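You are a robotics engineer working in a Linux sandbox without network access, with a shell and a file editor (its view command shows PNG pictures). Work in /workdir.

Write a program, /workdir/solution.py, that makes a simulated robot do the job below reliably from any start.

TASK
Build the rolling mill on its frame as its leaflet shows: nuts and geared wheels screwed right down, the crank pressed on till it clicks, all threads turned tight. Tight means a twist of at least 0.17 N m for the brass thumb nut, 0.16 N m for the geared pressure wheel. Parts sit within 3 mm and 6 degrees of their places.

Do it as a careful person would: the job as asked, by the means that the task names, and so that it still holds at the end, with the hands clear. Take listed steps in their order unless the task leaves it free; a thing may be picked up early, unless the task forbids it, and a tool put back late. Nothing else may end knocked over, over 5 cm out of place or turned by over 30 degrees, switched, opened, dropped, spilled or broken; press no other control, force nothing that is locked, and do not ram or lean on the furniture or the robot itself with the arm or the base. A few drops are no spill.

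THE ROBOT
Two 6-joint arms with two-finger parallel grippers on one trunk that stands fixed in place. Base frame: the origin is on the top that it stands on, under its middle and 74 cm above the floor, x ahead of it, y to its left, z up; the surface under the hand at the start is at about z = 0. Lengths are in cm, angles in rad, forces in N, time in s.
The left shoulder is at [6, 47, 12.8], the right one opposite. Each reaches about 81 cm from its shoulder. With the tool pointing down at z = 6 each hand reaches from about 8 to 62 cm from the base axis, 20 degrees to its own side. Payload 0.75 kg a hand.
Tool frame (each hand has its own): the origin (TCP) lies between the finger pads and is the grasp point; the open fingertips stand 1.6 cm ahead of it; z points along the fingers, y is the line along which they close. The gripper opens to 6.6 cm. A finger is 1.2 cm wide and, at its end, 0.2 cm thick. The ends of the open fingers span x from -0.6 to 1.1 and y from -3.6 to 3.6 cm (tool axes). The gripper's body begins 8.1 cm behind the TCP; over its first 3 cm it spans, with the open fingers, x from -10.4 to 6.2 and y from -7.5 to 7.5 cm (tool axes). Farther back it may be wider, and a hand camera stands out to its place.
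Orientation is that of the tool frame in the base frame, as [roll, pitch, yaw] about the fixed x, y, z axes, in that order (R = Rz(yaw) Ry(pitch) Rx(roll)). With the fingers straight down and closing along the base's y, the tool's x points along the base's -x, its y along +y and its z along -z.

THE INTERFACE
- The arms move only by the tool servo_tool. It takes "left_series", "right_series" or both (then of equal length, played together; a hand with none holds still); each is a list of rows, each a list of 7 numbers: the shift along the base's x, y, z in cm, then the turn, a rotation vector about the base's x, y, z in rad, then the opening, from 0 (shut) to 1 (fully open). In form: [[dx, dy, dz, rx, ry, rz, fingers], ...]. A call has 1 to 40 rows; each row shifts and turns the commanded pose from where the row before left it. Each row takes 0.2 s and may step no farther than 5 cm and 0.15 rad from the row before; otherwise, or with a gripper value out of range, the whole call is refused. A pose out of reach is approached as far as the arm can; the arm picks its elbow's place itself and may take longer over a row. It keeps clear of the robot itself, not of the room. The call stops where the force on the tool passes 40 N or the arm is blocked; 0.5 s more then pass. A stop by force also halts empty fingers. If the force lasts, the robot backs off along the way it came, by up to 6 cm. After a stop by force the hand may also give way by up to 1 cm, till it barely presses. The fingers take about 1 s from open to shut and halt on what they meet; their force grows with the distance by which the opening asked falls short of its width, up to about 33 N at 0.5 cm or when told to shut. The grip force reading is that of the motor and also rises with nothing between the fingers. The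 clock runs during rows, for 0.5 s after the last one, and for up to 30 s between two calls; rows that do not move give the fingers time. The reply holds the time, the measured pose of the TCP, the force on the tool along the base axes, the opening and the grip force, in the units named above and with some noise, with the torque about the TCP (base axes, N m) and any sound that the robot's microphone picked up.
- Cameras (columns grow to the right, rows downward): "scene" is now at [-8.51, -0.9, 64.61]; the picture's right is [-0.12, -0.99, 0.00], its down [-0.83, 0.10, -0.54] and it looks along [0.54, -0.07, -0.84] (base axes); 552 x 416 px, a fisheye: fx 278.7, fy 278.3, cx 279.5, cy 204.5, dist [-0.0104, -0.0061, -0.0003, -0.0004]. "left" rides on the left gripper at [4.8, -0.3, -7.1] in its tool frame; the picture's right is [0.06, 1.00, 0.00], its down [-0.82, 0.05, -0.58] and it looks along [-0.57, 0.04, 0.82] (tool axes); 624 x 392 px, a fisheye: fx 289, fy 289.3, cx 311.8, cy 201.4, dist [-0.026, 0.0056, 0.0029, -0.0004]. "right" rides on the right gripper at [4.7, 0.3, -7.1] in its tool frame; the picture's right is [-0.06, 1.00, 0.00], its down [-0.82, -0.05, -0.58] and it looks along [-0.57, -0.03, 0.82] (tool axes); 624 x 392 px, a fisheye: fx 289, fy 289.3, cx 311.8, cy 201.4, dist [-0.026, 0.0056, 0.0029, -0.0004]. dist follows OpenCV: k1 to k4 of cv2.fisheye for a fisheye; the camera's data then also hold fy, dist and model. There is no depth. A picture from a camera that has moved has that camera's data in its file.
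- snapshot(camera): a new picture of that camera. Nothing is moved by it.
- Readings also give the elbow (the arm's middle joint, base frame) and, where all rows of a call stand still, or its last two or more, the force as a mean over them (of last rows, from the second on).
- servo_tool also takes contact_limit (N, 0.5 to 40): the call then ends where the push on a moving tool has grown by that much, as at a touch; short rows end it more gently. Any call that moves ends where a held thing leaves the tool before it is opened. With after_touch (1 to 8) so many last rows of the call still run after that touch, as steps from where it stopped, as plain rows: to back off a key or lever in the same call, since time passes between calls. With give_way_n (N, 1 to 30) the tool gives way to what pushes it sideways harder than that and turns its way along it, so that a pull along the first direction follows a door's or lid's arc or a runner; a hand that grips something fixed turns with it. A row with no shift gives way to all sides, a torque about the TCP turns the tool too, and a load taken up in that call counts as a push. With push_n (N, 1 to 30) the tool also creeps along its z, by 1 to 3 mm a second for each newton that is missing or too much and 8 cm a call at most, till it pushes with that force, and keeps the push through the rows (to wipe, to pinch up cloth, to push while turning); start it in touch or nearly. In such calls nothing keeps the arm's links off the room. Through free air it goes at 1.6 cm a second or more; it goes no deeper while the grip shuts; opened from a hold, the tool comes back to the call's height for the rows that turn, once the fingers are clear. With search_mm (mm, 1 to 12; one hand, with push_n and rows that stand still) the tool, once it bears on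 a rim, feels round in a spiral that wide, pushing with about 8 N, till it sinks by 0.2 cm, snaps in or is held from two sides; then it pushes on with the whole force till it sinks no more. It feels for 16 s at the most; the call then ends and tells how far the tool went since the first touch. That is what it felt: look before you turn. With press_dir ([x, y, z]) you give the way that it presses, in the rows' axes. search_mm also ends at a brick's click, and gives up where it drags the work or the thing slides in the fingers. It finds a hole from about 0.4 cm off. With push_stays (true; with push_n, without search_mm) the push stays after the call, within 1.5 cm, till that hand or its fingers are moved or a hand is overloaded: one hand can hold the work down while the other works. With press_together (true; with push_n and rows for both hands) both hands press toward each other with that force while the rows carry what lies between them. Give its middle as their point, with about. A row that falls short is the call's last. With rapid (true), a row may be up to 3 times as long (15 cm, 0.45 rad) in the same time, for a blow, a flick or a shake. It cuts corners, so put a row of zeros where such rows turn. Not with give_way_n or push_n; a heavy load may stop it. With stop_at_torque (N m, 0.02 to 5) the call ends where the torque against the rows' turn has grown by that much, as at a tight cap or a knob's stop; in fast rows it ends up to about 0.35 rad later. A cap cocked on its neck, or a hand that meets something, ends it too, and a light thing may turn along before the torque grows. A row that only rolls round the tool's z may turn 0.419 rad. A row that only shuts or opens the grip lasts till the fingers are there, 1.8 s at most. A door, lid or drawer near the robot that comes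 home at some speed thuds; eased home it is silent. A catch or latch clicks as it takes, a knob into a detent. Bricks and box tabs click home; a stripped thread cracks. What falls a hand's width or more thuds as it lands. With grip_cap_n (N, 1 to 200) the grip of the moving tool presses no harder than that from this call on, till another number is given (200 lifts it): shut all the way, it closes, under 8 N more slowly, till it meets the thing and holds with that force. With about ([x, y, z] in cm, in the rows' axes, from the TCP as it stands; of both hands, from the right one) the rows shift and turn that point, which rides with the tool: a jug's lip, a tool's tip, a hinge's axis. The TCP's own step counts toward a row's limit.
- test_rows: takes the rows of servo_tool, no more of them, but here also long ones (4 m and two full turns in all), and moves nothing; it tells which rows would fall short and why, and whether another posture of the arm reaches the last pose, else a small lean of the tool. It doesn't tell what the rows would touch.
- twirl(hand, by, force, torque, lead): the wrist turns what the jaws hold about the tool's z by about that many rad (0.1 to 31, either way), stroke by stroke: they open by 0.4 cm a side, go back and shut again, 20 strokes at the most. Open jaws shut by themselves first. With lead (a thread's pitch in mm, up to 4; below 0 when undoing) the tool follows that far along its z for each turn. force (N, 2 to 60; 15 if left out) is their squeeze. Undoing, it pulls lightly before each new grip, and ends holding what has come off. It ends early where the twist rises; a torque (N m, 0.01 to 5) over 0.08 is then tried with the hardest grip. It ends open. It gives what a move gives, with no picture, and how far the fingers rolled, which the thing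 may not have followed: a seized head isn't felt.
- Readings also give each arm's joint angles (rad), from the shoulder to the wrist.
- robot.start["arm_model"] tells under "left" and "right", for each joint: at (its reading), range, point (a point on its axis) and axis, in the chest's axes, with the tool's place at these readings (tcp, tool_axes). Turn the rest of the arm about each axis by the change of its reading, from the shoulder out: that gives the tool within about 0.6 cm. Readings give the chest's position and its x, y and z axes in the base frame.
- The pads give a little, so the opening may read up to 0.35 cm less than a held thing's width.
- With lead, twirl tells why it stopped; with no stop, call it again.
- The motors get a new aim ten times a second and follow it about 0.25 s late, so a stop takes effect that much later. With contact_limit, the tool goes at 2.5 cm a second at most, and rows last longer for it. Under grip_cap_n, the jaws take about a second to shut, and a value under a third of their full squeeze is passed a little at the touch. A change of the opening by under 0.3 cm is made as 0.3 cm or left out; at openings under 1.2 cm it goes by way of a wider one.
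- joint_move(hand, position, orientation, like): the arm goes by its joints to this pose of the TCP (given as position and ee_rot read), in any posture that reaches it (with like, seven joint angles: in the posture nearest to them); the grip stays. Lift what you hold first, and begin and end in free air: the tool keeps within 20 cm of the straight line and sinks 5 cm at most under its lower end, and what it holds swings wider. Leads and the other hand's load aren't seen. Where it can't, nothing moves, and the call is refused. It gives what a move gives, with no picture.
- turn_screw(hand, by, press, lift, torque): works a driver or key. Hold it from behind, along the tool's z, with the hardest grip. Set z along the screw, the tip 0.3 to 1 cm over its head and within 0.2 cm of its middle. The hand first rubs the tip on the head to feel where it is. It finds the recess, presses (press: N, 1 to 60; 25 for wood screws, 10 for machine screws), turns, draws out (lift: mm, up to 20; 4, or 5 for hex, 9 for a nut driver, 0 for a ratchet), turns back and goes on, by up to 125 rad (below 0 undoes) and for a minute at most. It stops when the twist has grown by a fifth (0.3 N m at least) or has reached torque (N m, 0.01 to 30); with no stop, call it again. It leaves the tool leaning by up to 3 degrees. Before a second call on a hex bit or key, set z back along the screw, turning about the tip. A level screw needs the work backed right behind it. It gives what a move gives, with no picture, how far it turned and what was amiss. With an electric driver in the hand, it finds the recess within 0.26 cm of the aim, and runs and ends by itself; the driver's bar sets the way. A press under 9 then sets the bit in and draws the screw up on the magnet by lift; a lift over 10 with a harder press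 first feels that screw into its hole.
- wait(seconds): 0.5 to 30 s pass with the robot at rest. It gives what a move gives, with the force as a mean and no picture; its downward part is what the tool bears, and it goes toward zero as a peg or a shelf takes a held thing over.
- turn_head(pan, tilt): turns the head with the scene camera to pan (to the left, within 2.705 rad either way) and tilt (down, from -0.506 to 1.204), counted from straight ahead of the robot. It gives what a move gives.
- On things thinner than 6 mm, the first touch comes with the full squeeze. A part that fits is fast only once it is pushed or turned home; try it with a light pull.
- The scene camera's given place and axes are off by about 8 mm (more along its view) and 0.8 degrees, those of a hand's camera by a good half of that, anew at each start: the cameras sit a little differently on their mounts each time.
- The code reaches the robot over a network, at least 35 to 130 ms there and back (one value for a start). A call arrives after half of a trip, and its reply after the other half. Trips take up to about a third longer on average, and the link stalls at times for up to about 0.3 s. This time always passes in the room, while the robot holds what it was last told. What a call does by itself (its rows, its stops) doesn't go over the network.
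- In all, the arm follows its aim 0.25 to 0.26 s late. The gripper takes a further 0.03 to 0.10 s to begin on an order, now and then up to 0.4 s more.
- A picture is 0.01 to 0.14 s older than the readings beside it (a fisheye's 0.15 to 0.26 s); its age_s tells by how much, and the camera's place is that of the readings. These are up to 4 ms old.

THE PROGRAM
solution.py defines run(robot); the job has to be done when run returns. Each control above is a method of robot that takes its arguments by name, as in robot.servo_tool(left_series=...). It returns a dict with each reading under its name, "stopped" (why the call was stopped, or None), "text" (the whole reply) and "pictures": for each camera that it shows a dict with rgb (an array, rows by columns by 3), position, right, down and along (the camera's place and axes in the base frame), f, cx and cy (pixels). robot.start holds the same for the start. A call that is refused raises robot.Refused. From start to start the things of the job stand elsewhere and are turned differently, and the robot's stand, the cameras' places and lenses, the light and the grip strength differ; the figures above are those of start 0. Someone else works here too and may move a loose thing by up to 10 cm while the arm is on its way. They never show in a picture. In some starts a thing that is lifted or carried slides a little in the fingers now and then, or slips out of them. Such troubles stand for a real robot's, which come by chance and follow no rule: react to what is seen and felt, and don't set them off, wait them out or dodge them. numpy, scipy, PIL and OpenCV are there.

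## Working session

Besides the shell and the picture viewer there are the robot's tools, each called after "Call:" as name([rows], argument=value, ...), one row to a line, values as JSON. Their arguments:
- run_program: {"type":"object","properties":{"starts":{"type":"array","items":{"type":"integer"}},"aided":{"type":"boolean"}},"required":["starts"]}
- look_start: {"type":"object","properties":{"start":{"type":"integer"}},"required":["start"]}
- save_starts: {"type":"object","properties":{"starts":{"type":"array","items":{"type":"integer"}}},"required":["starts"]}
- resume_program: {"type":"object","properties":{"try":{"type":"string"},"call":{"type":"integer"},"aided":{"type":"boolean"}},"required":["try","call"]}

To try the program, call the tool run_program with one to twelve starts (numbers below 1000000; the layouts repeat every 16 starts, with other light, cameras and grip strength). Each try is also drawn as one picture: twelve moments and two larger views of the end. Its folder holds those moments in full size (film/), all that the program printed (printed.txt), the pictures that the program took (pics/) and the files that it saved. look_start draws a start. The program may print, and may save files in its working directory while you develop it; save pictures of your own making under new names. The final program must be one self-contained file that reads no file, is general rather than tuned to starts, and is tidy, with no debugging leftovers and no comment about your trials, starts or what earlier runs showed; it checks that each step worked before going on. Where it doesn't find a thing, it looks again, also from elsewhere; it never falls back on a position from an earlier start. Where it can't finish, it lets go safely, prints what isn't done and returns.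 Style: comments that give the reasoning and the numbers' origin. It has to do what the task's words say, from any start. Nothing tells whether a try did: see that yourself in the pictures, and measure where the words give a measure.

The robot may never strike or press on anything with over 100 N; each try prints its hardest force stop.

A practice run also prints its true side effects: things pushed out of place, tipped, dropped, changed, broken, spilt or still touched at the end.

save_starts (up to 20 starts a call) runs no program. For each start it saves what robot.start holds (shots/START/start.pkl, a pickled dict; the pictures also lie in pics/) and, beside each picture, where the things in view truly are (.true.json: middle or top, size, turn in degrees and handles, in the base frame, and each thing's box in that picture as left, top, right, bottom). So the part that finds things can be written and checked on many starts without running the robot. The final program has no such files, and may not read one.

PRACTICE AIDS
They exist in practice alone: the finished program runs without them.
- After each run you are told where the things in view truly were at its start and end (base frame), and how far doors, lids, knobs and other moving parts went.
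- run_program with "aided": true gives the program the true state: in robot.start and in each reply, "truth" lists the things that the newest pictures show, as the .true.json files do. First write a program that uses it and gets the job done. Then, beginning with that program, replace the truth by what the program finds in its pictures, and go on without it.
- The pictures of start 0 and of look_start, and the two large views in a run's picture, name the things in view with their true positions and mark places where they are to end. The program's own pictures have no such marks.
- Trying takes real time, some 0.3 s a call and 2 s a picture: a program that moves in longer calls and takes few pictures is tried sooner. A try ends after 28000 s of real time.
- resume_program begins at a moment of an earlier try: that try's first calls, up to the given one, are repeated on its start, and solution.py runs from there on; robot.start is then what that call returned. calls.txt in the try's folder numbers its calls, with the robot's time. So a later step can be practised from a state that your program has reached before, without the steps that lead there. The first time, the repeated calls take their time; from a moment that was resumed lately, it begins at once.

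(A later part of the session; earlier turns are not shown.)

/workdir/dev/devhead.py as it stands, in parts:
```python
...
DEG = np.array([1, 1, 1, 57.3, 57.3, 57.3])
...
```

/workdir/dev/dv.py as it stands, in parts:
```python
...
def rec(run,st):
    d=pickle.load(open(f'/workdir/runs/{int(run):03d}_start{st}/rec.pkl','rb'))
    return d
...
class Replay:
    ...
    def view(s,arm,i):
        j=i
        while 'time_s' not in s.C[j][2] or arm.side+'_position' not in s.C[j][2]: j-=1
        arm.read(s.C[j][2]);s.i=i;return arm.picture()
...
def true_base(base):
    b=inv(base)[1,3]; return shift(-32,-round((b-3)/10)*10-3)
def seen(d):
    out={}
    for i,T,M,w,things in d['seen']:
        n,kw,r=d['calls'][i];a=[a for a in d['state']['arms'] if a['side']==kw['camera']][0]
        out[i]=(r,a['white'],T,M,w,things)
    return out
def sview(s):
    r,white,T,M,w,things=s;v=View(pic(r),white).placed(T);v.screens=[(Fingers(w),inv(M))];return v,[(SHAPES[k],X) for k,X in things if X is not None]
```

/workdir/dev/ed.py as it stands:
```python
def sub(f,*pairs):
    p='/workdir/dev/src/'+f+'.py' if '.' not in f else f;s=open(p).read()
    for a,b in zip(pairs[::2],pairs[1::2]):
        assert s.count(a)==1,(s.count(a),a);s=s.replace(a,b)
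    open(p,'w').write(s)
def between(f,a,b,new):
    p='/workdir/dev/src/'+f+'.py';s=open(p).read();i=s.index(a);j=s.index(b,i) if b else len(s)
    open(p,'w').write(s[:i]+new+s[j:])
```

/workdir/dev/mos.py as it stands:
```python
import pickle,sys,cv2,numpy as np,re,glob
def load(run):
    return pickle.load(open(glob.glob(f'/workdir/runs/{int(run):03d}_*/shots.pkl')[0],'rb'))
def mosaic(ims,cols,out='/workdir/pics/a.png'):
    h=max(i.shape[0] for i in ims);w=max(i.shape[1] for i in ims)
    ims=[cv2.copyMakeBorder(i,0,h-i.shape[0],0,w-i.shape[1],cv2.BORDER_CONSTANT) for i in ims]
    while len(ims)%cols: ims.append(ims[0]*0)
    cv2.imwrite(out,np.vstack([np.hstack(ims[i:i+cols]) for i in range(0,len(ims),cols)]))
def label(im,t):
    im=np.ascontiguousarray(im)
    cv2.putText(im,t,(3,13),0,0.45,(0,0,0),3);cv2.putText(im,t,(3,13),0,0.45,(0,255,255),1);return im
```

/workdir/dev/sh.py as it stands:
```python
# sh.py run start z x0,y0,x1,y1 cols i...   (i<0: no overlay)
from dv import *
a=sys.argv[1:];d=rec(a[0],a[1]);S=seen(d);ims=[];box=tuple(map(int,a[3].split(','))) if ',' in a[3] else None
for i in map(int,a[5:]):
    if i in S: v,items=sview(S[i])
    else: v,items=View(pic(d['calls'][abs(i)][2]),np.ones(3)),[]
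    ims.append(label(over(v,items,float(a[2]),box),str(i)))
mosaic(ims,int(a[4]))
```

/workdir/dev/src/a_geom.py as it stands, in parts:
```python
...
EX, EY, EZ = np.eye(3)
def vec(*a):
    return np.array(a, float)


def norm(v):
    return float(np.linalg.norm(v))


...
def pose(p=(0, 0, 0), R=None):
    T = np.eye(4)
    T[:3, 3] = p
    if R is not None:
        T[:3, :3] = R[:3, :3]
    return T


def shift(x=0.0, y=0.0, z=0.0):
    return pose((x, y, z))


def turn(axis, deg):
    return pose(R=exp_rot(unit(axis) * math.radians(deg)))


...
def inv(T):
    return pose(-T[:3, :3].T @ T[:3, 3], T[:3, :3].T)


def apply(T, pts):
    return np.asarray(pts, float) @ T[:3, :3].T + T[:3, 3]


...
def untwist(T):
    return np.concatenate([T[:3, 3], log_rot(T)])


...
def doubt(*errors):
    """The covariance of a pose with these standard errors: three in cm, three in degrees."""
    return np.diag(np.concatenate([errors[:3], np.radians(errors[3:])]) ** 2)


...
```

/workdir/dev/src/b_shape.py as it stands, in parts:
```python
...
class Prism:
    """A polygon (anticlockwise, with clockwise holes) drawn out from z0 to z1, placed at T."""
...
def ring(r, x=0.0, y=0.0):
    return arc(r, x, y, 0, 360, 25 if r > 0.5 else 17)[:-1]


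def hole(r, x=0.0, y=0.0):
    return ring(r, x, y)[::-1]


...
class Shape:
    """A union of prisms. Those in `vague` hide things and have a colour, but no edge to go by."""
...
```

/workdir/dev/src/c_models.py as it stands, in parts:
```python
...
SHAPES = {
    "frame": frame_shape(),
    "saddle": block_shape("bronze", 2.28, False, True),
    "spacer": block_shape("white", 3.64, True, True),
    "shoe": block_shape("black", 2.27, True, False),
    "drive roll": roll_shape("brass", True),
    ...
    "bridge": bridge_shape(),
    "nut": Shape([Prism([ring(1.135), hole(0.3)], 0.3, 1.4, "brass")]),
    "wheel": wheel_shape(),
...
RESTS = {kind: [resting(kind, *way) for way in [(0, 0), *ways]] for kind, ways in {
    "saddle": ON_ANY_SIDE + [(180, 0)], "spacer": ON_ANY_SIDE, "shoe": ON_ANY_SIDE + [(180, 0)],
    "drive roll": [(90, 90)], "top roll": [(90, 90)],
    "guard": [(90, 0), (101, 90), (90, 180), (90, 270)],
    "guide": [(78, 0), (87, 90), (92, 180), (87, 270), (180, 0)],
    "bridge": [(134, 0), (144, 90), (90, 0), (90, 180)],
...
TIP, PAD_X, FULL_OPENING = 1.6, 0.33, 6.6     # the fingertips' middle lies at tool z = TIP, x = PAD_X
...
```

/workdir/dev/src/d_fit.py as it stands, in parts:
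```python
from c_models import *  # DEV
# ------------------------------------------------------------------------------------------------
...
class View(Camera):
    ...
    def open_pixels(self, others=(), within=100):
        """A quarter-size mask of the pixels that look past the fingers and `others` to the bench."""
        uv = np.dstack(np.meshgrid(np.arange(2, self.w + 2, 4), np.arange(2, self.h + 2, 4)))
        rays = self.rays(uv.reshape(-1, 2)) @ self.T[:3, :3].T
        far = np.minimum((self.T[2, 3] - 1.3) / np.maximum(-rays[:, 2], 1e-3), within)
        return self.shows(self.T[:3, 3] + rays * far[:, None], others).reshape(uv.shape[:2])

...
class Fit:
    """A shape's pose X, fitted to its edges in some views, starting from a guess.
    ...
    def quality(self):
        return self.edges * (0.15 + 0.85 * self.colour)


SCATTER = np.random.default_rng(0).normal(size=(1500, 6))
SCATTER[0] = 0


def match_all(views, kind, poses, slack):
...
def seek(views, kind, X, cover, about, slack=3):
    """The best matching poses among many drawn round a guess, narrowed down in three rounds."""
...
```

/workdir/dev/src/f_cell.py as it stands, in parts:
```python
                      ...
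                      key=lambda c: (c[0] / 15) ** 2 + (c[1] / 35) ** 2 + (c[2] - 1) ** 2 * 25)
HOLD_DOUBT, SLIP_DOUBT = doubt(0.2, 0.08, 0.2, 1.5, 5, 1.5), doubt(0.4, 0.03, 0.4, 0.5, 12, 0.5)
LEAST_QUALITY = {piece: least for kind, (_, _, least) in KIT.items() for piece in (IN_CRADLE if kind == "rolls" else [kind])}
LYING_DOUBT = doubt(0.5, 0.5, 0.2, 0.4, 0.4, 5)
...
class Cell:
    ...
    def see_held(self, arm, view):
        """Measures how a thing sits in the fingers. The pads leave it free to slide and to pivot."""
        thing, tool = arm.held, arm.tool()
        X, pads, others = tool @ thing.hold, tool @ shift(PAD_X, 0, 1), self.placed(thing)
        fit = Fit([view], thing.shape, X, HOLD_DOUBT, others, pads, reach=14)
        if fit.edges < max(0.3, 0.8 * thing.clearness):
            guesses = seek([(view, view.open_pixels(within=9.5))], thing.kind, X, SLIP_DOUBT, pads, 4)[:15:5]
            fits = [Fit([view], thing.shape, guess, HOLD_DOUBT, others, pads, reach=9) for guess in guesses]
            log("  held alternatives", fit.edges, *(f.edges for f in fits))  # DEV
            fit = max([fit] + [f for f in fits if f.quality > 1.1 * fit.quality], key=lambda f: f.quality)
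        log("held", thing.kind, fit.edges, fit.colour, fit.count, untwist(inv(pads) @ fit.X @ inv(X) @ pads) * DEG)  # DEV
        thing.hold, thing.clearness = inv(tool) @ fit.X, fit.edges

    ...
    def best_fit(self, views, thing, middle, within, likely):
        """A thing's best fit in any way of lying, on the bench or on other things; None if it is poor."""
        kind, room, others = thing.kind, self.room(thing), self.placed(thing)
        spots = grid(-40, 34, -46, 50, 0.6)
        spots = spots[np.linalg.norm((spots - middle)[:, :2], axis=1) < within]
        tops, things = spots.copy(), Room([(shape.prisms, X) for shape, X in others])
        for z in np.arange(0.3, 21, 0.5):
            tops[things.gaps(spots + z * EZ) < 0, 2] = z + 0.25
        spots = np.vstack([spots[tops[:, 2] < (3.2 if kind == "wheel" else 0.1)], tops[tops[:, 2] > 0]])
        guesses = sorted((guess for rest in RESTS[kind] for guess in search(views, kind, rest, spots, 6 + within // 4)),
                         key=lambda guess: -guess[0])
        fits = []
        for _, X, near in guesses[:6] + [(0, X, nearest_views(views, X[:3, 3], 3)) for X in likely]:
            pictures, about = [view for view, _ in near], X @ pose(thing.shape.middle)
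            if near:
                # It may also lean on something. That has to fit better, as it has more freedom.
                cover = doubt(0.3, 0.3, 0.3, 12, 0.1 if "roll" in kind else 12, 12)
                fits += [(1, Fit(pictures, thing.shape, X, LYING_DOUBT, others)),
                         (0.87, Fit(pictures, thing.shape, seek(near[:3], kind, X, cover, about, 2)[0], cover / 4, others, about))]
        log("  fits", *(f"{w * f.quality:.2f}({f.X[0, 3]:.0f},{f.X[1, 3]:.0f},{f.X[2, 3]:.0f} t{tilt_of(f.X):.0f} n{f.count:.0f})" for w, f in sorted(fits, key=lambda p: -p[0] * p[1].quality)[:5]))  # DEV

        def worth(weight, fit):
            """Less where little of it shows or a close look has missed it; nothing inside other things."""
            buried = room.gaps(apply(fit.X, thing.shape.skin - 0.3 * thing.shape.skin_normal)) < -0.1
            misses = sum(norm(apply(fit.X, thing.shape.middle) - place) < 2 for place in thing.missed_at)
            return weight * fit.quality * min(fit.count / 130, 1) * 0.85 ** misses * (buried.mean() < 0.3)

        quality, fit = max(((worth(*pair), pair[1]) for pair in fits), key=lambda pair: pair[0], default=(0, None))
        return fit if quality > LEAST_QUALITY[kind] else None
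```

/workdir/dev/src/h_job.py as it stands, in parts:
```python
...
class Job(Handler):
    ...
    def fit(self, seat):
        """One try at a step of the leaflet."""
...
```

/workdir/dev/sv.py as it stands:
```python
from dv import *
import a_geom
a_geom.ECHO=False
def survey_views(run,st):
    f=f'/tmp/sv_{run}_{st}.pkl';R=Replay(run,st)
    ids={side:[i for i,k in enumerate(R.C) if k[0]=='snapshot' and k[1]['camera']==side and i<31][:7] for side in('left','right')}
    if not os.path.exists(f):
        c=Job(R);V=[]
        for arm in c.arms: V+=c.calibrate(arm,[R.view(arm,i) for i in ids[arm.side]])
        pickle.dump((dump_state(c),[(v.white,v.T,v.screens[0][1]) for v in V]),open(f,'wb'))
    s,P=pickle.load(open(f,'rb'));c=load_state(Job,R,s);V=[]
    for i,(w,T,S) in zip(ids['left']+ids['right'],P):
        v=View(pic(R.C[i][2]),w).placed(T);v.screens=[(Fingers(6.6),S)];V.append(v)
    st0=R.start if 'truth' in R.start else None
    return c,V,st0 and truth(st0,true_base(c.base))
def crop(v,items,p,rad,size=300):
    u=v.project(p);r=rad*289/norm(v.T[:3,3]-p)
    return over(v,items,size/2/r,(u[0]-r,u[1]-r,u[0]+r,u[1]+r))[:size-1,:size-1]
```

```bash
cd /workdir/dev && ./lg 27 13 "===== crank side nut 0" "xxx" 75 | cut -c1-165 | grep -v "^ File\|^ [~a-z].*(.*)$"; cat > tt.py <<'E'
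# tt.py run start name i0 i1: truth track
from dv import *
a=sys.argv[1:];d=rec(a[0],a[1]);B=true_base(d['state']['base']);last=None
for i,(n,kw,r) in enumerate(d['calls']):
    if int(a[3])<=i<int(a[4]) and n=='snapshot':
        o=[(apply(B,vec(*t['centre'])).round(1).tolist(),t['yaw'],t['tilt']) for t in r.get('truth',[]) if a[2] in t['name']]
        if o and o!=last: print(i,*o)
        last=o or last
E
python tt.py 27 13 nut 425 530 | sed 's/(\[-2.7, 4.1, 16.9\][^)]*)//' | awk 'NF>1' | uniq -f1
```

```text
===== crank side nut 0 794.10 422
fetch crank side nut right lean .01 [. . .9] [-12.73 -25.51 .01] tilt .01 relay False
locate nut .65 .91 77.50 [-.04 -.12 . ] .22
locate nut .05 .17 93.00 [ .03 -.23 -.01] .07
TROUBLE the nut is not where it was
===== crank side nut 1 805.10 427
LOST nut 434 16
fetch crank side nut right lean 56.26 [. . .6] [-19.92 -28.36 1.56] tilt 179.98 relay (array([-16.67, -14.48, 1.14]), 90.0)
locate nut .72 .92 74.50 [-.01 -.03 .06] .38
locate nut .70 .96 89.00 [.04 .07 .02] .33
pick error [ .12 .07 -.13]
grip 2.03 2.27 33.00
lifted 3 [-.05 -.04 3.05] [1.0, 1.6, -3.7]
held nut .50 .76 62.50 [-.13 -.01 .1 .15 .57 -.14]
held nut .51 .73 62.50 [-.04 -. .06 .02 .3 -.04]
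steer [-.14 -.19 -.15 -.01 -.16 .05] [-.7, .8, 1.2] 2.03
steer [ .18 -.11 -.02 .68 .21 .85] [-2.2, 3.1, 2.4] 2.03
fetch crank side nut right lean 56.25 [. . .95] [-16.67 -14.48 1.14] tilt 90.00 relay (array([-15.82, -10.47, . ]), .0)
locate nut .56 .92 95.50 [ .15 .01 -.13] .08
locate nut .54 .91 91.00 [-. .01 -.01] .07
pick error [-.03 -.03 .06]
grip 2.03 2.27 33.10
lifted 3 [.04 .15 3.1 ] [-.8, 1.2, -3.8]
held nut .48 .90 67.50 [-.03 .01 -.01 .29 2.11 .13]
held nut .59 .61 69.00 [ .03 -.01 -.04 -.08 .33 -.06]
steer [ .12 .04 -.01 .04 -.25 .04] [.6, 1.3, 1.7] 2.03
steer [ .02 .06 .19 .59 -.3 -.23] [1.7, 2.7, .1] 2.03
fetch crank side nut right lean .00 [. . .9] [-15.82 -10.47 . ] tilt .00 relay False
locate nut .56 .77 79.50 [ .01 -.12 -.08] .16
locate nut .53 .72 92.50 [ .04 .02 -.13] .69
pick error [ .01 -.12 -.06]
grip 2.03 2.27 32.60
lifted 3 [-.08 -.04 2.97] [.6, .1, -4.7]
held nut .47 .76 67.50 [-. .01 .05 -.16 -.25 .01]
held nut .52 .71 66.00 [-.01 -.01 .02 -.06 .36 .03]
steer [-.06 -.01 .1 1.98 . . ] [-4.2, -6.4, -2.8] 2.03
held nut .50 .63 68.50 [ .01 -. -.02 .08 .31 -.02]
offer [-.05 -.06 .1 1.65 -.05 . ]
steer [ .09 .01 -.07 1.15 -.29 -.06] [-5.1, -8.0, -4.3] 2.03
steer [-.02 -.13 .22 .91 -.05 -.01] [-3.9, -5.9, -3.6] 2.03
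steer [-.02 .11 -.08 .75 -.04 -.01] [3.7, 6.0, 4.8] 2.03
steer [-.01 .12 .22 .83 -.18 .05] [5.0, 8.7, 7.7] 2.03
entered after 1
steer [ . .11 .37 .81 -.35 -.15] [3.8, 6.7, 8.4] 2.03
steer [-.07 -.33 .66 -1.98 .55 -.18] [2.0, 2.9, 2.4] 2.03
steer [ .04 .16 -.26 1.26 -.38 -.31] [6.1, 10.6, 3.2] 2.03
held nut .51 .60 68.50 [ . . -. .11 .08 -.02]
steer [-.1 .1 -.19 .97 -.25 -. ] [1.2, .9, -1.3] 2.03
steer [-.04 -.23 .4 .46 -.49 -.08] [-4.8, -7.8, -3.5] 2.03
steer [ .01 .14 -.09 .54 -.5 -.08] [2.1, 3.1, 3.9] 2.03
steer [ .06 .03 .19 .21 -.55 .05] [-2.4, -5.5, -1.0] 2.03
entered after 1
steer [ .05 .05 .32 .21 -.57 .11] [-2.6, -1.5, 3.9] 2.03
steer [-.01 -.01 -.18 -.59 .11 -.09] [2.1, 3.4, 4.0] 2.03
steer [ .04 .2 -.56 1.11 -.46 -.01] [5.8, 9.4, 2.3] 2.03
held nut .49 .51 68.50 [-. -. -. .04 .09 -.01]
steer [ .02 .19 .06 1.37 -.46 . ] [-4.1, -6.7, -3.2] 2.03
steer [ .01 -.19 -.12 -.11 -.38 .02] [-2.9, -5.2, -1.7] 2.03
steer [-.01 .18 -.05 .48 -.41 .02] [3.1, 5.2, 10.9] 2.03
steer [-. .18 .25 .52 -.56 .03] [-3.6, -4.9, 2.2] 2.03
entered after 1
steer [ . .18 .4 .52 -.69 -.12] [-4.1, -7.1, 2.9] 2.03
steer [-.04 -.22 -.73 -.67 .18 .05] [-1.6, -3.7, -1.0] 2.03
#507 servo_tool t=977.4 None | heard: thud
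TROUBLE the crank side nut has come off its thread
===== crank side nut 2 993.80 515
LOST nut 522 16
Traceback (most recent call last):
425  ([-12.7, -25.5, 0.7], 122.0, 0)
427  ([-19.9, -28.3, 0.7], 114.0, 0)
442  ([-20.3, -28.6, 3.8], 101.0, 1)
444  ([-15.7, -14.5, 3.6], 90.0, 90)
451  ([-15.5, -14.4, 1.1], 91.0, 90)
458  ([-15.4, -14.3, 4.2], 90.0, 90)
460  ([-15.7, -10.5, 3.6], -67.0, 178)
467  ([-15.7, -10.5, 0.7], -67.0, 180)
474  ([-15.8, -10.5, 3.7], -67.0, 180)
476  ([2.6, -4.1, 21.1], -96.0, 175)
478  ([2.6, -4.1, 18.9], -96.0, 178)
488  ([2.8, -4.0, 18.6], -96.0, 178)
498  ([2.8, -3.9, 18.3], -96.0, 178)
517  ([5.1, -11.7, 0.7], -168.0, 180)
```

```bash
cd /workdir/dev && cat > t53.py <<'E'
from sv import *
d=rec(27,13);S=seen(d);ims=[]
for ids,p in (((429,431,433,435,437),(-19.9,-28.3,.7)),((451,453),(-15.5,-14.4,1.1)),((467,469),(-15.7,-10.5,.7)),((517,519,521),(5.1,-11.7,.7))):
    for i in ids:
        if i in S: ims.append(label(crop(sview(S[i])[0],[],vec(*p),2.2,200),str(i)))
mosaic(ims,6)
E
python t53.py
```

```text
(no output)
```

View /workdir/pics/a.png

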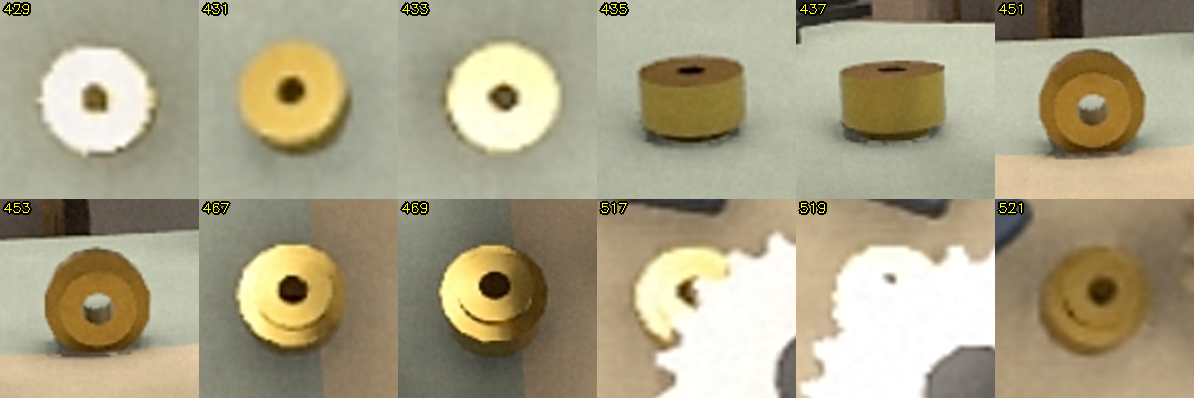

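```bash
cd /workdir/dev && grep -n "floor" src/*.py | head; python - <<'E'
from ed import *
sub('c_models','''Shape([Prism([ring(1.135), hole(0.3)], 0.3, 1.4, "brass")]),''','''Shape([Prism([ring(1.135), hole(0.3)], 0.3, 1.4, "brass"), Prism([ring(0.79), hole(0.3)], 0, 0.3, "brass")]),''')
E
cat > t54.py <<'E'
from sv import *
d=rec(27,13);S=seen(d);ims=[]
for ids,p in (((429,431,433),(-19.9,-28.3,0)),((435,),(-19.9,-28.3,0)),((437,),(-19.9,-28.3,0)),((425,),(-12.75,-25.6,0)),((467,),(-15.8,-10.6,0)),((469,),(-15.8,-10.6,0)),((517,519,521),(5.1,-11.7,0))):
    V=[sview(S[i])[0] for i in ids];others=[(s,X) for s,X in sview(S[ids[0]])[1] if s is not SHAPES['nut']];o=[]
    for r in (0,3):
        f=Fit(V,SHAPES['nut'],pose(p)@RESTS['nut'][r],LYING_DOUBT,others,reach=9);o.append(f"{f.edges:.2f} {f.quality:.2f} n{f.count:.0f} found {f.edges*f.count:.0f} z{apply(f.X,f.shape.middle)[2]:.2f}")
    print(ids,*o,sep=' | ')
E
python t54.py; for f in ../runs/027*/log.txt; do grep -v "^#.*snap\|^frame\|^held" $f | grep -B1 -m100 "^spun" | grep "^steer" | sed -E 's/[][,]/ /g' | awk '{printf "%s/%s ", $4,$10}'; echo; done
```

```text
src/b_shape.py:135:        self.floor = min(self.lo[2], 0.0)       # the height of the bench when it stands there
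src/c_models.py:121:    return shift(z=-apply(R, SHAPES[kind].p)[:, 2].min() if tilt else -SHAPES[kind].floor) @ R
src/d_fit.py:219:    def camera_alone(self, eye, floor):
src/d_fit.py:223:        return inv(self.guess) @ eye @ inv(twist(moved)), np.linalg.inv(2 * np.linalg.inv(information) + floor)
(429, 431, 433) | 0.64 0.46 n187 found 120 z0.61 | 0.43 0.31 n248 found 107 z0.83
(435,) | 0.68 0.62 n86 found 58 z0.64 | 0.32 0.29 n100 found 32 z0.77
(437,) | 0.68 0.59 n110 found 75 z0.65 | 0.30 0.29 n115 found 35 z0.71
(425,) | 0.66 0.60 n76 found 50 z0.71 | 0.41 0.38 n120 found 49 z0.89
(467,) | 0.56 0.45 n77 found 43 z0.62 | 0.54 0.43 n114 found 62 z0.79
(469,) | 0.54 0.41 n90 found 49 z0.50 | 0.51 0.38 n134 found 68 z0.79
(517, 519, 521) | 0.52 0.42 n108 found 55 z0.53 | 0.47 0.40 n165 found 78 z0.77
-0.87/-18.2 -0.89/-13.8 -0.87/-20.5 -0.87/-20.1 
-0.89/-17.1 -0.9/-17.3 -0.89/-11.5 
-0.89/-18.7 
-0.87/-20.8 -0.87/-19.4 -0.88/-22.0 -0.88/-21.0 
-0.89/-17.0 -0.88/-12.8 -0.87/-18.8 -0.89/-15.1 
-0.89/-14.3 -0.88/-14.4 -0.88/-14.2 -0.9/-2.4 
-0.89/-16.2 -0.89/-16.7 -0.9/-12.7 -0.87/-17.0 
-0.9/-9.9 -0.82/-17.8 -0.88/-13.6 -0.89/-18.4 
-0.89/-15.6 -0.85/-17.3 -0.89/-20.7 -0.9/-13.3 
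```

```bash
cd /workdir/dev && ./lg 27 6 "===== gear guard 0" "xxx" 52 | cut -c1-175; python tt.py 27 6 guard 255 345 | head -14
```

```text
===== gear guard 0 473.70 266
fetch gear guard right lean 22.50 [ . -.7 11.9] [-32.28 -20.23 . ] tilt .02 relay False
locate guard .68 .89 303.50 [-.02 -.13 -.1 ] .28
locate guard .73 .91 377.00 [ .03 -.01 -.03] .05
pick error [-.05 .06 .07]
grip 5.15 5.18 33.10
lifted 3 [-.08 -.07 2.89] [-.9, .3, -4.6]
held guard .69 .91 415.50 [-.02 -. -.02 -.04 . -.27]
 held alternatives .44 .38 .38 .22
held guard .38 .71 114.00 [ -.18 .02 .17 -1.24 -45.47 .26]
TROUBLE the guard has shifted too far in the fingers
===== gear guard 1 506.60 278
held guard .38 .96 114.00 [-.04 -.01 .07 -.08 .06 -.1 ]
steer [-.02 -.2 .23 -.96 -.05 -.34] [1.3, 2.9, .8] 5.15
steer [-.08 .12 -.1 .15 -. .12] [.1, -2.0, -.1] 5.15
fetch gear guard left lean .00 [ . -.7 11.9] [-14.56 1.36 . ] tilt .00 relay False
locate guard .21 .57 183.00 [ 1.26 -.08 .04] 98.30
TROUBLE the guard is not where it was
===== gear guard 2 536.60 288
LOST guard 295 16
 fits .37(-15,8,3 t101 n962) .28(-13,-5,1 t92 n890) .28(-15,8,1 t90 n894) .26(-15,8,3 t93 n576) .25(-15,8,3 t96 n638)
fetch gear guard right lean 44.37 [ . -.7 11.9] [-14.86 8.13 2.79] tilt 100.62 relay (array([-18.78, 1.31, . ]), .0)
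locate guard .37 .84 250.00 [-.19 1.75 -.05] 1.27
fetch gear guard right lean 55.71 [ . -.7 11.9] [-15.06 9.87 2.73] tilt 100.71 relay (array([-18.78, 1.31, . ]), .0)
locate guard .40 .73 239.00 [-.2 .35 .28] .65
locate guard .17 .84 248.50 [ .09 -.35 -.09] .37
TROUBLE the guard is not where it was
===== gear guard 3 575.40 301
LOST guard 309 16
 fits .34(-15,8,3 t101 n904) .27(-15,8,2 t95 n851) .26(-13,-5,3 t90 n640) .24(-13,-5,2 t86 n568) .20(-13,-5,2 t76 n661)
fetch gear guard right lean 55.64 [ . -1.1 7. ] [-14.81 7.99 2.64] tilt 100.64 relay (array([-18.77, 5.31, . ]), .0)
locate guard .33 .84 291.50 [-.21 2.23 -.09] 3.96
fetch gear guard right lean 44.24 [ . -1.1 7. ] [-15.02 10.21 2.55] tilt 100.49 relay (array([-18.77, 5.31, . ]), .0)
locate guard .30 .82 358.50 [-.04 .23 -.15] 2.11
locate guard .23 .83 383.00 [ .14 .23 -.05] 1.97
TROUBLE the guard is not where it was
===== gear guard 4 620.30 315
LOST guard 323 16
 fits .34(-15,8,3 t101 n915) .27(-13,-5,2 t86 n579) .26(-13,-5,2 t86 n594) .25(-13,-6,1 t84 n906) .25(-13,-5,3 t90 n640)
fetch gear guard right lean 55.59 [ . -1.1 7. ] [-14.82 7.99 2.65] tilt 100.59 relay (array([-18.77, 5.31, . ]), .0)
locate guard .34 .88 277.50 [-.21 2.04 -.06] 1.39
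fetch gear guard right lean 55.21 [ . -1.1 7. ] [-15.03 10.03 2.58] tilt 100.21 relay (array([-18.77, 5.31, . ]), .0)
locate guard .28 .92 324.50 [ .06 -.01 -.17] .21
locate guard .23 .82 350.50 [-.35 -.07 .1 ] 3.46
TROUBLE the guard is not where it was
===== gear guard 5 662.70 329
LOST guard 337 16
 fits .37(-15,8,2 t95 n906) .34(-15,8,3 t100 n920) .26(-13,-5,2 t86 n607) .24(-13,-5,3 t90 n640) .23(-13,-4,-1 t79 n790)
fetch gear guard right lean 49.65 [ . -1.1 7. ] [-14.71 8.09 2.27] tilt 94.62 relay (array([-18.77, 5.31, . ]), .0)
locate guard .61 .46 439.50 [-.04 .04 .02] .71
locate guard .66 .49 469.50 [-.03 -.04 .06] .61
pick error [ .05 -.08 -.06]
256 ([-32.2, -20.3, 6.7], 148.0, 0)
276 ([-32.4, -20.3, 9.7], 148.0, 0)
278 ([-0.2, 10.3, 11.0], -90.0, 9)
280 ([-14.7, 5.5, 9.3], 89.0, 40)
288 ([-14.0, 1.5, 1.7], -84.0, 95)
```

```bash
cd /workdir/dev && python sh.py 27 6 0.8 - 3 276 278 280 288 297 338 2>&1 | tail -1
```

```text
IndexError: list index out of range
```

View /workdir/pics/a.png

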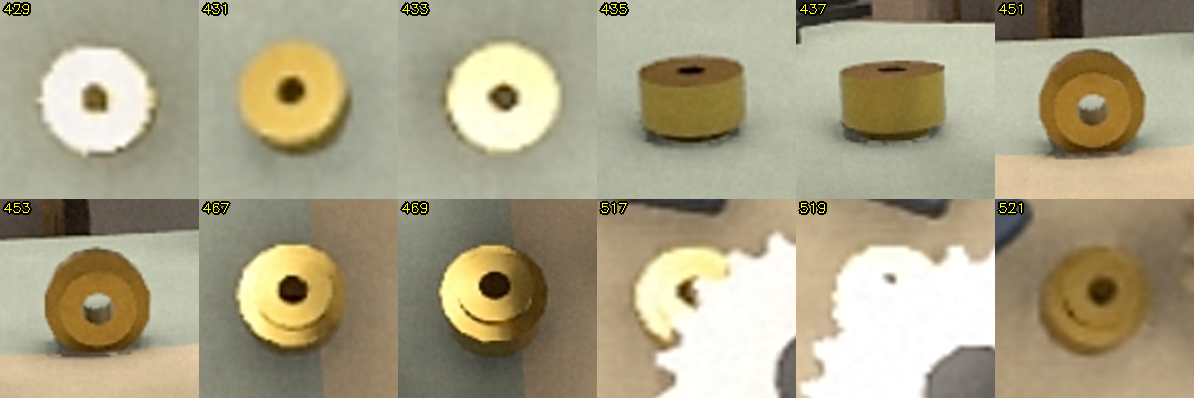

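```bash
cd /workdir/dev && sed -i 's/^for i in map(int,a\[5:\]):/for i in map(int,a[5:]):\n    i=i if i<0 else min(j for j in S if j>=i)/' sh.py && python sh.py 27 6 0.7 - 3 276 278 280 288 296 338 2>&1 | tail -1
```

```text
(no output)
```

View /workdir/pics/a.png

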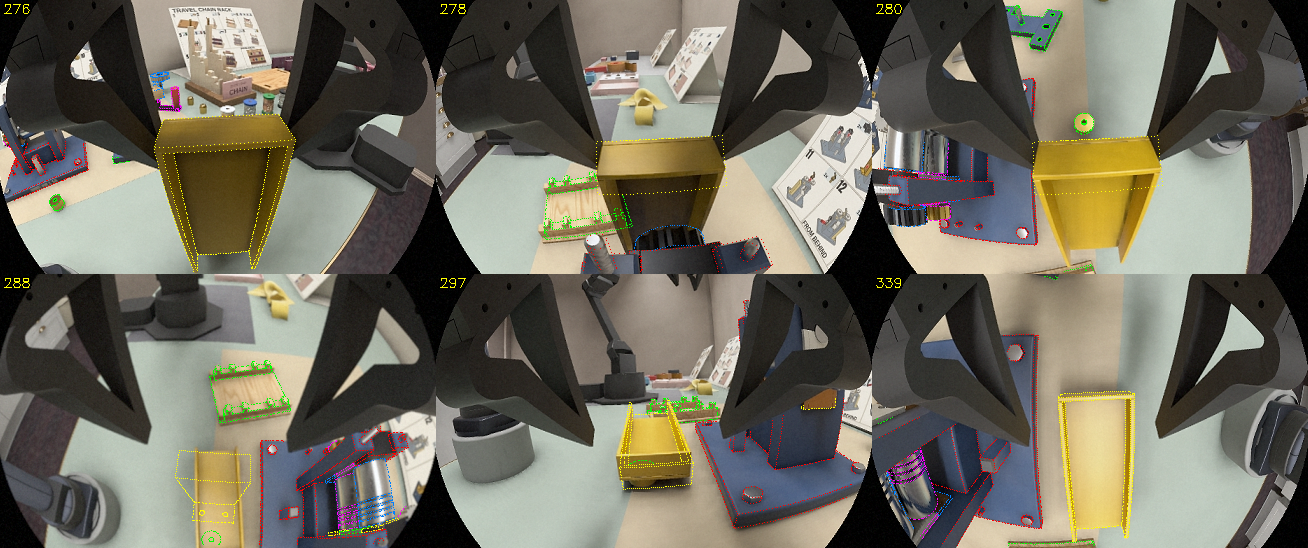

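```bash
cd /workdir/dev && python - <<'E'
from ed import *
sub('d_fit','''        return self.edges * (0.15 + 0.85 * self.colour)
''','''        return self.edges * (0.15 + 0.85 * self.colour)

    @property
    def evidence(self):
        """For choosing among poses of one thing: a pose that shows few edges finds them too easily."""
        return self.quality * math.sqrt(self.count)
''')
sub('f_cell','''fit = max([fit] + [f for f in fits if f.quality > 1.1 * fit.quality], key=lambda f: f.quality)''','''fit = max([fit] + [f for f in fits if f.evidence > 1.1 * fit.evidence], key=lambda f: f.evidence)''',
'''        quality, fit = max(((worth(*pair), pair[1]) for pair in fits), key=lambda pair: pair[0], default=(0, None))
        return fit if quality > LEAST_QUALITY[kind] else None''','''        found = {fit: share * fit.evidence for weight, fit in fits if (share := weight * trust(fit)) * fit.quality > LEAST_QUALITY[kind]}
        return max(found, key=found.get, default=None)''','def worth(weight, fit):','def trust(fit):','return weight * fit.quality * min(fit.count / 130, 1)','return min(fit.count / 130, 1)')
E
cat > t55.py <<'E'
from sv import *
a=sys.argv[1:];d=rec(a[0],a[1]);S=seen(d);kind=a[2];i,j=int(a[3]),int(a[4])
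v0,_=sview(S[i]);v,items=sview(S[j]);M=S[j][3];X0=min((X for k,X in S[i][5] if k==kind),key=lambda X:norm(X[:3,3]-v0.T[:3,3]))
X=v.T@inv(v0.T)@X0;pads=v.T@inv(M)@shift(PAD_X,0,1);sh=SHAPES[kind];others=[(s,Y) for s,Y in items if s is not sh]
def show(f): print(f"{f.edges:.2f} {f.colour:.2f} n{f.count:.0f} ev {f.evidence:.1f}",untwist(inv(pads)@f.X@inv(X)@pads)*DEG)
show(Fit([v],sh,X,HOLD_DOUBT,others,pads,reach=14))
for mask in (v.open_pixels(within=9.5),v.open_pixels(others,within=12)):
    for g in seek([(v,mask)],kind,X,SLIP_DOUBT,pads,4)[:15:5]: show(Fit([v],sh,g,HOLD_DOUBT,others,pads,reach=9))
for a in (-20,-10,10,20): show(Fit([v],sh,pads@turn(EY,a)@inv(pads)@X,HOLD_DOUBT,others,pads,reach=20))
E
python t55.py 27 6 guard 276 278; grep -h -A1 "held alternatives" ../runs/02[67]*/log.txt | grep "^held" | sed -E 's/[][]/ /g; s/ (roll)/_\1/' | awk '{if ($10>4||$10<-4||$6>0.25||$6<-0.25||$8>0.25||$8<-0.25) print}' | tr -s ' '
```

```text
0.44 0.36 n321 ev 3.6 [-0.16 -0.   -0.58 -0.02 -4.71  0.32]
0.38 0.71 n114 ev 3.1 [ -0.18   0.02   0.17  -1.24 -45.47   0.26]
0.38 0.71 n113 ev 3.0 [ -0.18   0.01   0.16  -1.11 -45.47   0.29]
0.22 0.65 n129 ev 1.8 [ -0.2   -0.     0.27  -0.85 -45.74  -1.5 ]
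0.73 0.39 n268 ev 5.7 [ 0.39 -0.    1.09  0.   -4.72  0.44]
0.73 0.39 n268 ev 5.7 [ 0.39 -0.    1.09 -0.01 -4.72  0.43]
0.73 0.39 n268 ev 5.7 [ 0.39 -0.    1.09  0.   -4.72  0.44]
0.72 0.39 n268 ev 5.7 [ 0.39 -0.    1.08 -0.02 -4.8   0.43]
0.72 0.39 n269 ev 5.7 [ 0.39 -0.    1.08 -0.02 -4.78  0.42]
0.44 0.35 n321 ev 3.6 [-0.16 -0.   -0.58 -0.01 -4.67  0.3 ]
0.44 0.35 n324 ev 3.6 [-0.16 -0.   -0.58 -0.02 -4.64  0.28]
held guard 0.38 0.71 114.00 -0.18 0.02 0.17 -1.24 -45.47 0.26 
held top_roll 0.25 0.49 565.50 -0.01 -0.01 0.03 0.15 4.67 -0.75 
held top_roll 0.25 0.45 548.00 -0.03 0. 0.04 -0.09 -4.38 0.59 
```

```bash
cd /workdir/dev && python - <<'E'
from ed import *
sub('f_cell','''            guesses = seek([(view, view.open_pixels(within=9.5))], thing.kind, X, SLIP_DOUBT, pads, 4)[:15:5]
''','''            masked = [(view, view.open_pixels(others, within=11))]
            guesses = [guess for cover in SLIP_DOUBTS for guess in seek(masked, thing.kind, X, cover, pads, 4)[::8]]
''','''HOLD_DOUBT, SLIP_DOUBT = doubt(0.2, 0.08, 0.2, 1.5, 5, 1.5), doubt(0.4, 0.03, 0.4, 0.5, 12, 0.5)
''','''HOLD_DOUBT = doubt(0.2, 0.08, 0.2, 1.5, 5, 1.5)
SLIP_DOUBTS = doubt(0.5, 0.03, 0.7, 0.5, 3, 0.5), doubt(0.3, 0.03, 0.3, 0.5, 12, 0.5)      # sliding, pivoting
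''')
E
for s in 11 14 10; do echo == $s; ./lg 27 $s "survey" "xxx" 2000 | grep -B4 -A5 "slipped out\|passed its limit" | cut -c1-160 | grep -v "^locate\|^pick err\|=====" ; done | head -90
```

```text
== 11
grip 2.27 2.31 32.70
#71 servo_tool t=169.1 stopped in row 6 (left hand): the held thing left the tool
TROUBLE the saddle slipped out of the fingers
LOST saddle 79 16
 fits .38(15,4,-0 t0 n254) .33(15,4,-0 t1 n250) .31(15,4,2 t180 n212) .26(15,4,2 t179 n216) .20(13,3,1 t90 n226)
fetch crank side saddle left lean .03 [. . 1.15] [14.55 3.64 -.11] tilt .03 relay False
#86 servo_tool t=212.4 stopped in row 4 (left hand): the force on the tool passed its limit at 45 N (the readings are from after the stop)
grip .00 2.31 19.70
TROUBLE the fingers shut to .0 cm on the saddle, which is 2.31 cm wide
fetch crank side saddle left lean .05 [. . 1.15] [14.51 3.63 .03] tilt .05 relay False
--
grip 5.18 5.66 33.40
#612 servo_tool t=1185.4 stopped in row 6 (right hand): the held thing left the tool
TROUBLE the wheel slipped out of the fingers
LOST wheel 619 16
 fits .36(22,-34,6 t180 n556) .32(22,-34,6 t180 n554) .17(24,-16,4 t110 n103) .16(23,-16,4 t112 n102) .15(25,-17,5 t122 n106)
fetch gear side wheel right lean .01 [. . 5.15] [ 11.5 -14.63 .52] tilt .01 relay (array([-16.41, -4.8 , . ]), .0)
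== 14
grip 5.18 5.66 33.20
#602 servo_tool t=1114.6 stopped in row 5 (left hand): the held thing left the tool
TROUBLE the wheel slipped out of the fingers
LOST wheel 610 16
 fits .36(-16,-20,-0 t0 n554) .31(-16,-20,-0 t0 n552) .19(-33,-24,3 t90 n130) .18(-33,-24,3 t90 n133) .17(-33,-23,3 t96 n288)
fetch crank side wheel left lean .03 [. . 5.15] [-16.17 -20.22 -.19] tilt .03 relay False
--
grip 2.32 2.36 33.40
lifted 3 [.09 . 2.88] [.0, .3, -3.6]
held crank .45 .82 271.00 [ .01 . -.04 -.29 -.49 -.14]
#716 servo_tool t=1330.3 stopped in row 14 (right hand): the held thing left the tool
TROUBLE the crank slipped out of the fingers
LOST crank 724 16
 fits .35(-3,-20,1 t90 n464) .34(-3,-20,1 t87 n488) .19(0,-19,6 t90 n409) .17(3,-19,7 t92 n348) .16(2,-19,7 t91 n362)
fetch crank right lean 53.35 [. . 1.] [ -3.22 -19.79 1.36] tilt 90.09 relay (array([-14.7 , -18.22, 6.53]), 90.0)
== 10
steer [-.01 .09 -.05 .21 .05 .05] [2.2, -4.0, 1.8] 2.04
steer [-.16 .04 .08 .14 .44 . ] [-2.2, 1.4, -1.9] 2.04
steer [-. .05 .12 .08 .15 -.03] [2.1, -3.1, 2.2] 2.04
#425 servo_tool t=776.5 stopped in row 4 (left hand): the held thing left the tool
TROUBLE the nut slipped out of the fingers
LOST nut 432 16
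 fits .34(3,-4,17 t8 n234) .34(3,-4,17 t0 n251) .33(3,-4,17 t6 n241) .33(3,-4,17 t7 n242) .32(3,-4,18 t173 n226)
fetch crank side nut left lean 7.93 [. . .9] [ 2.54 -3.98 16.85] tilt 7.93 relay False
```

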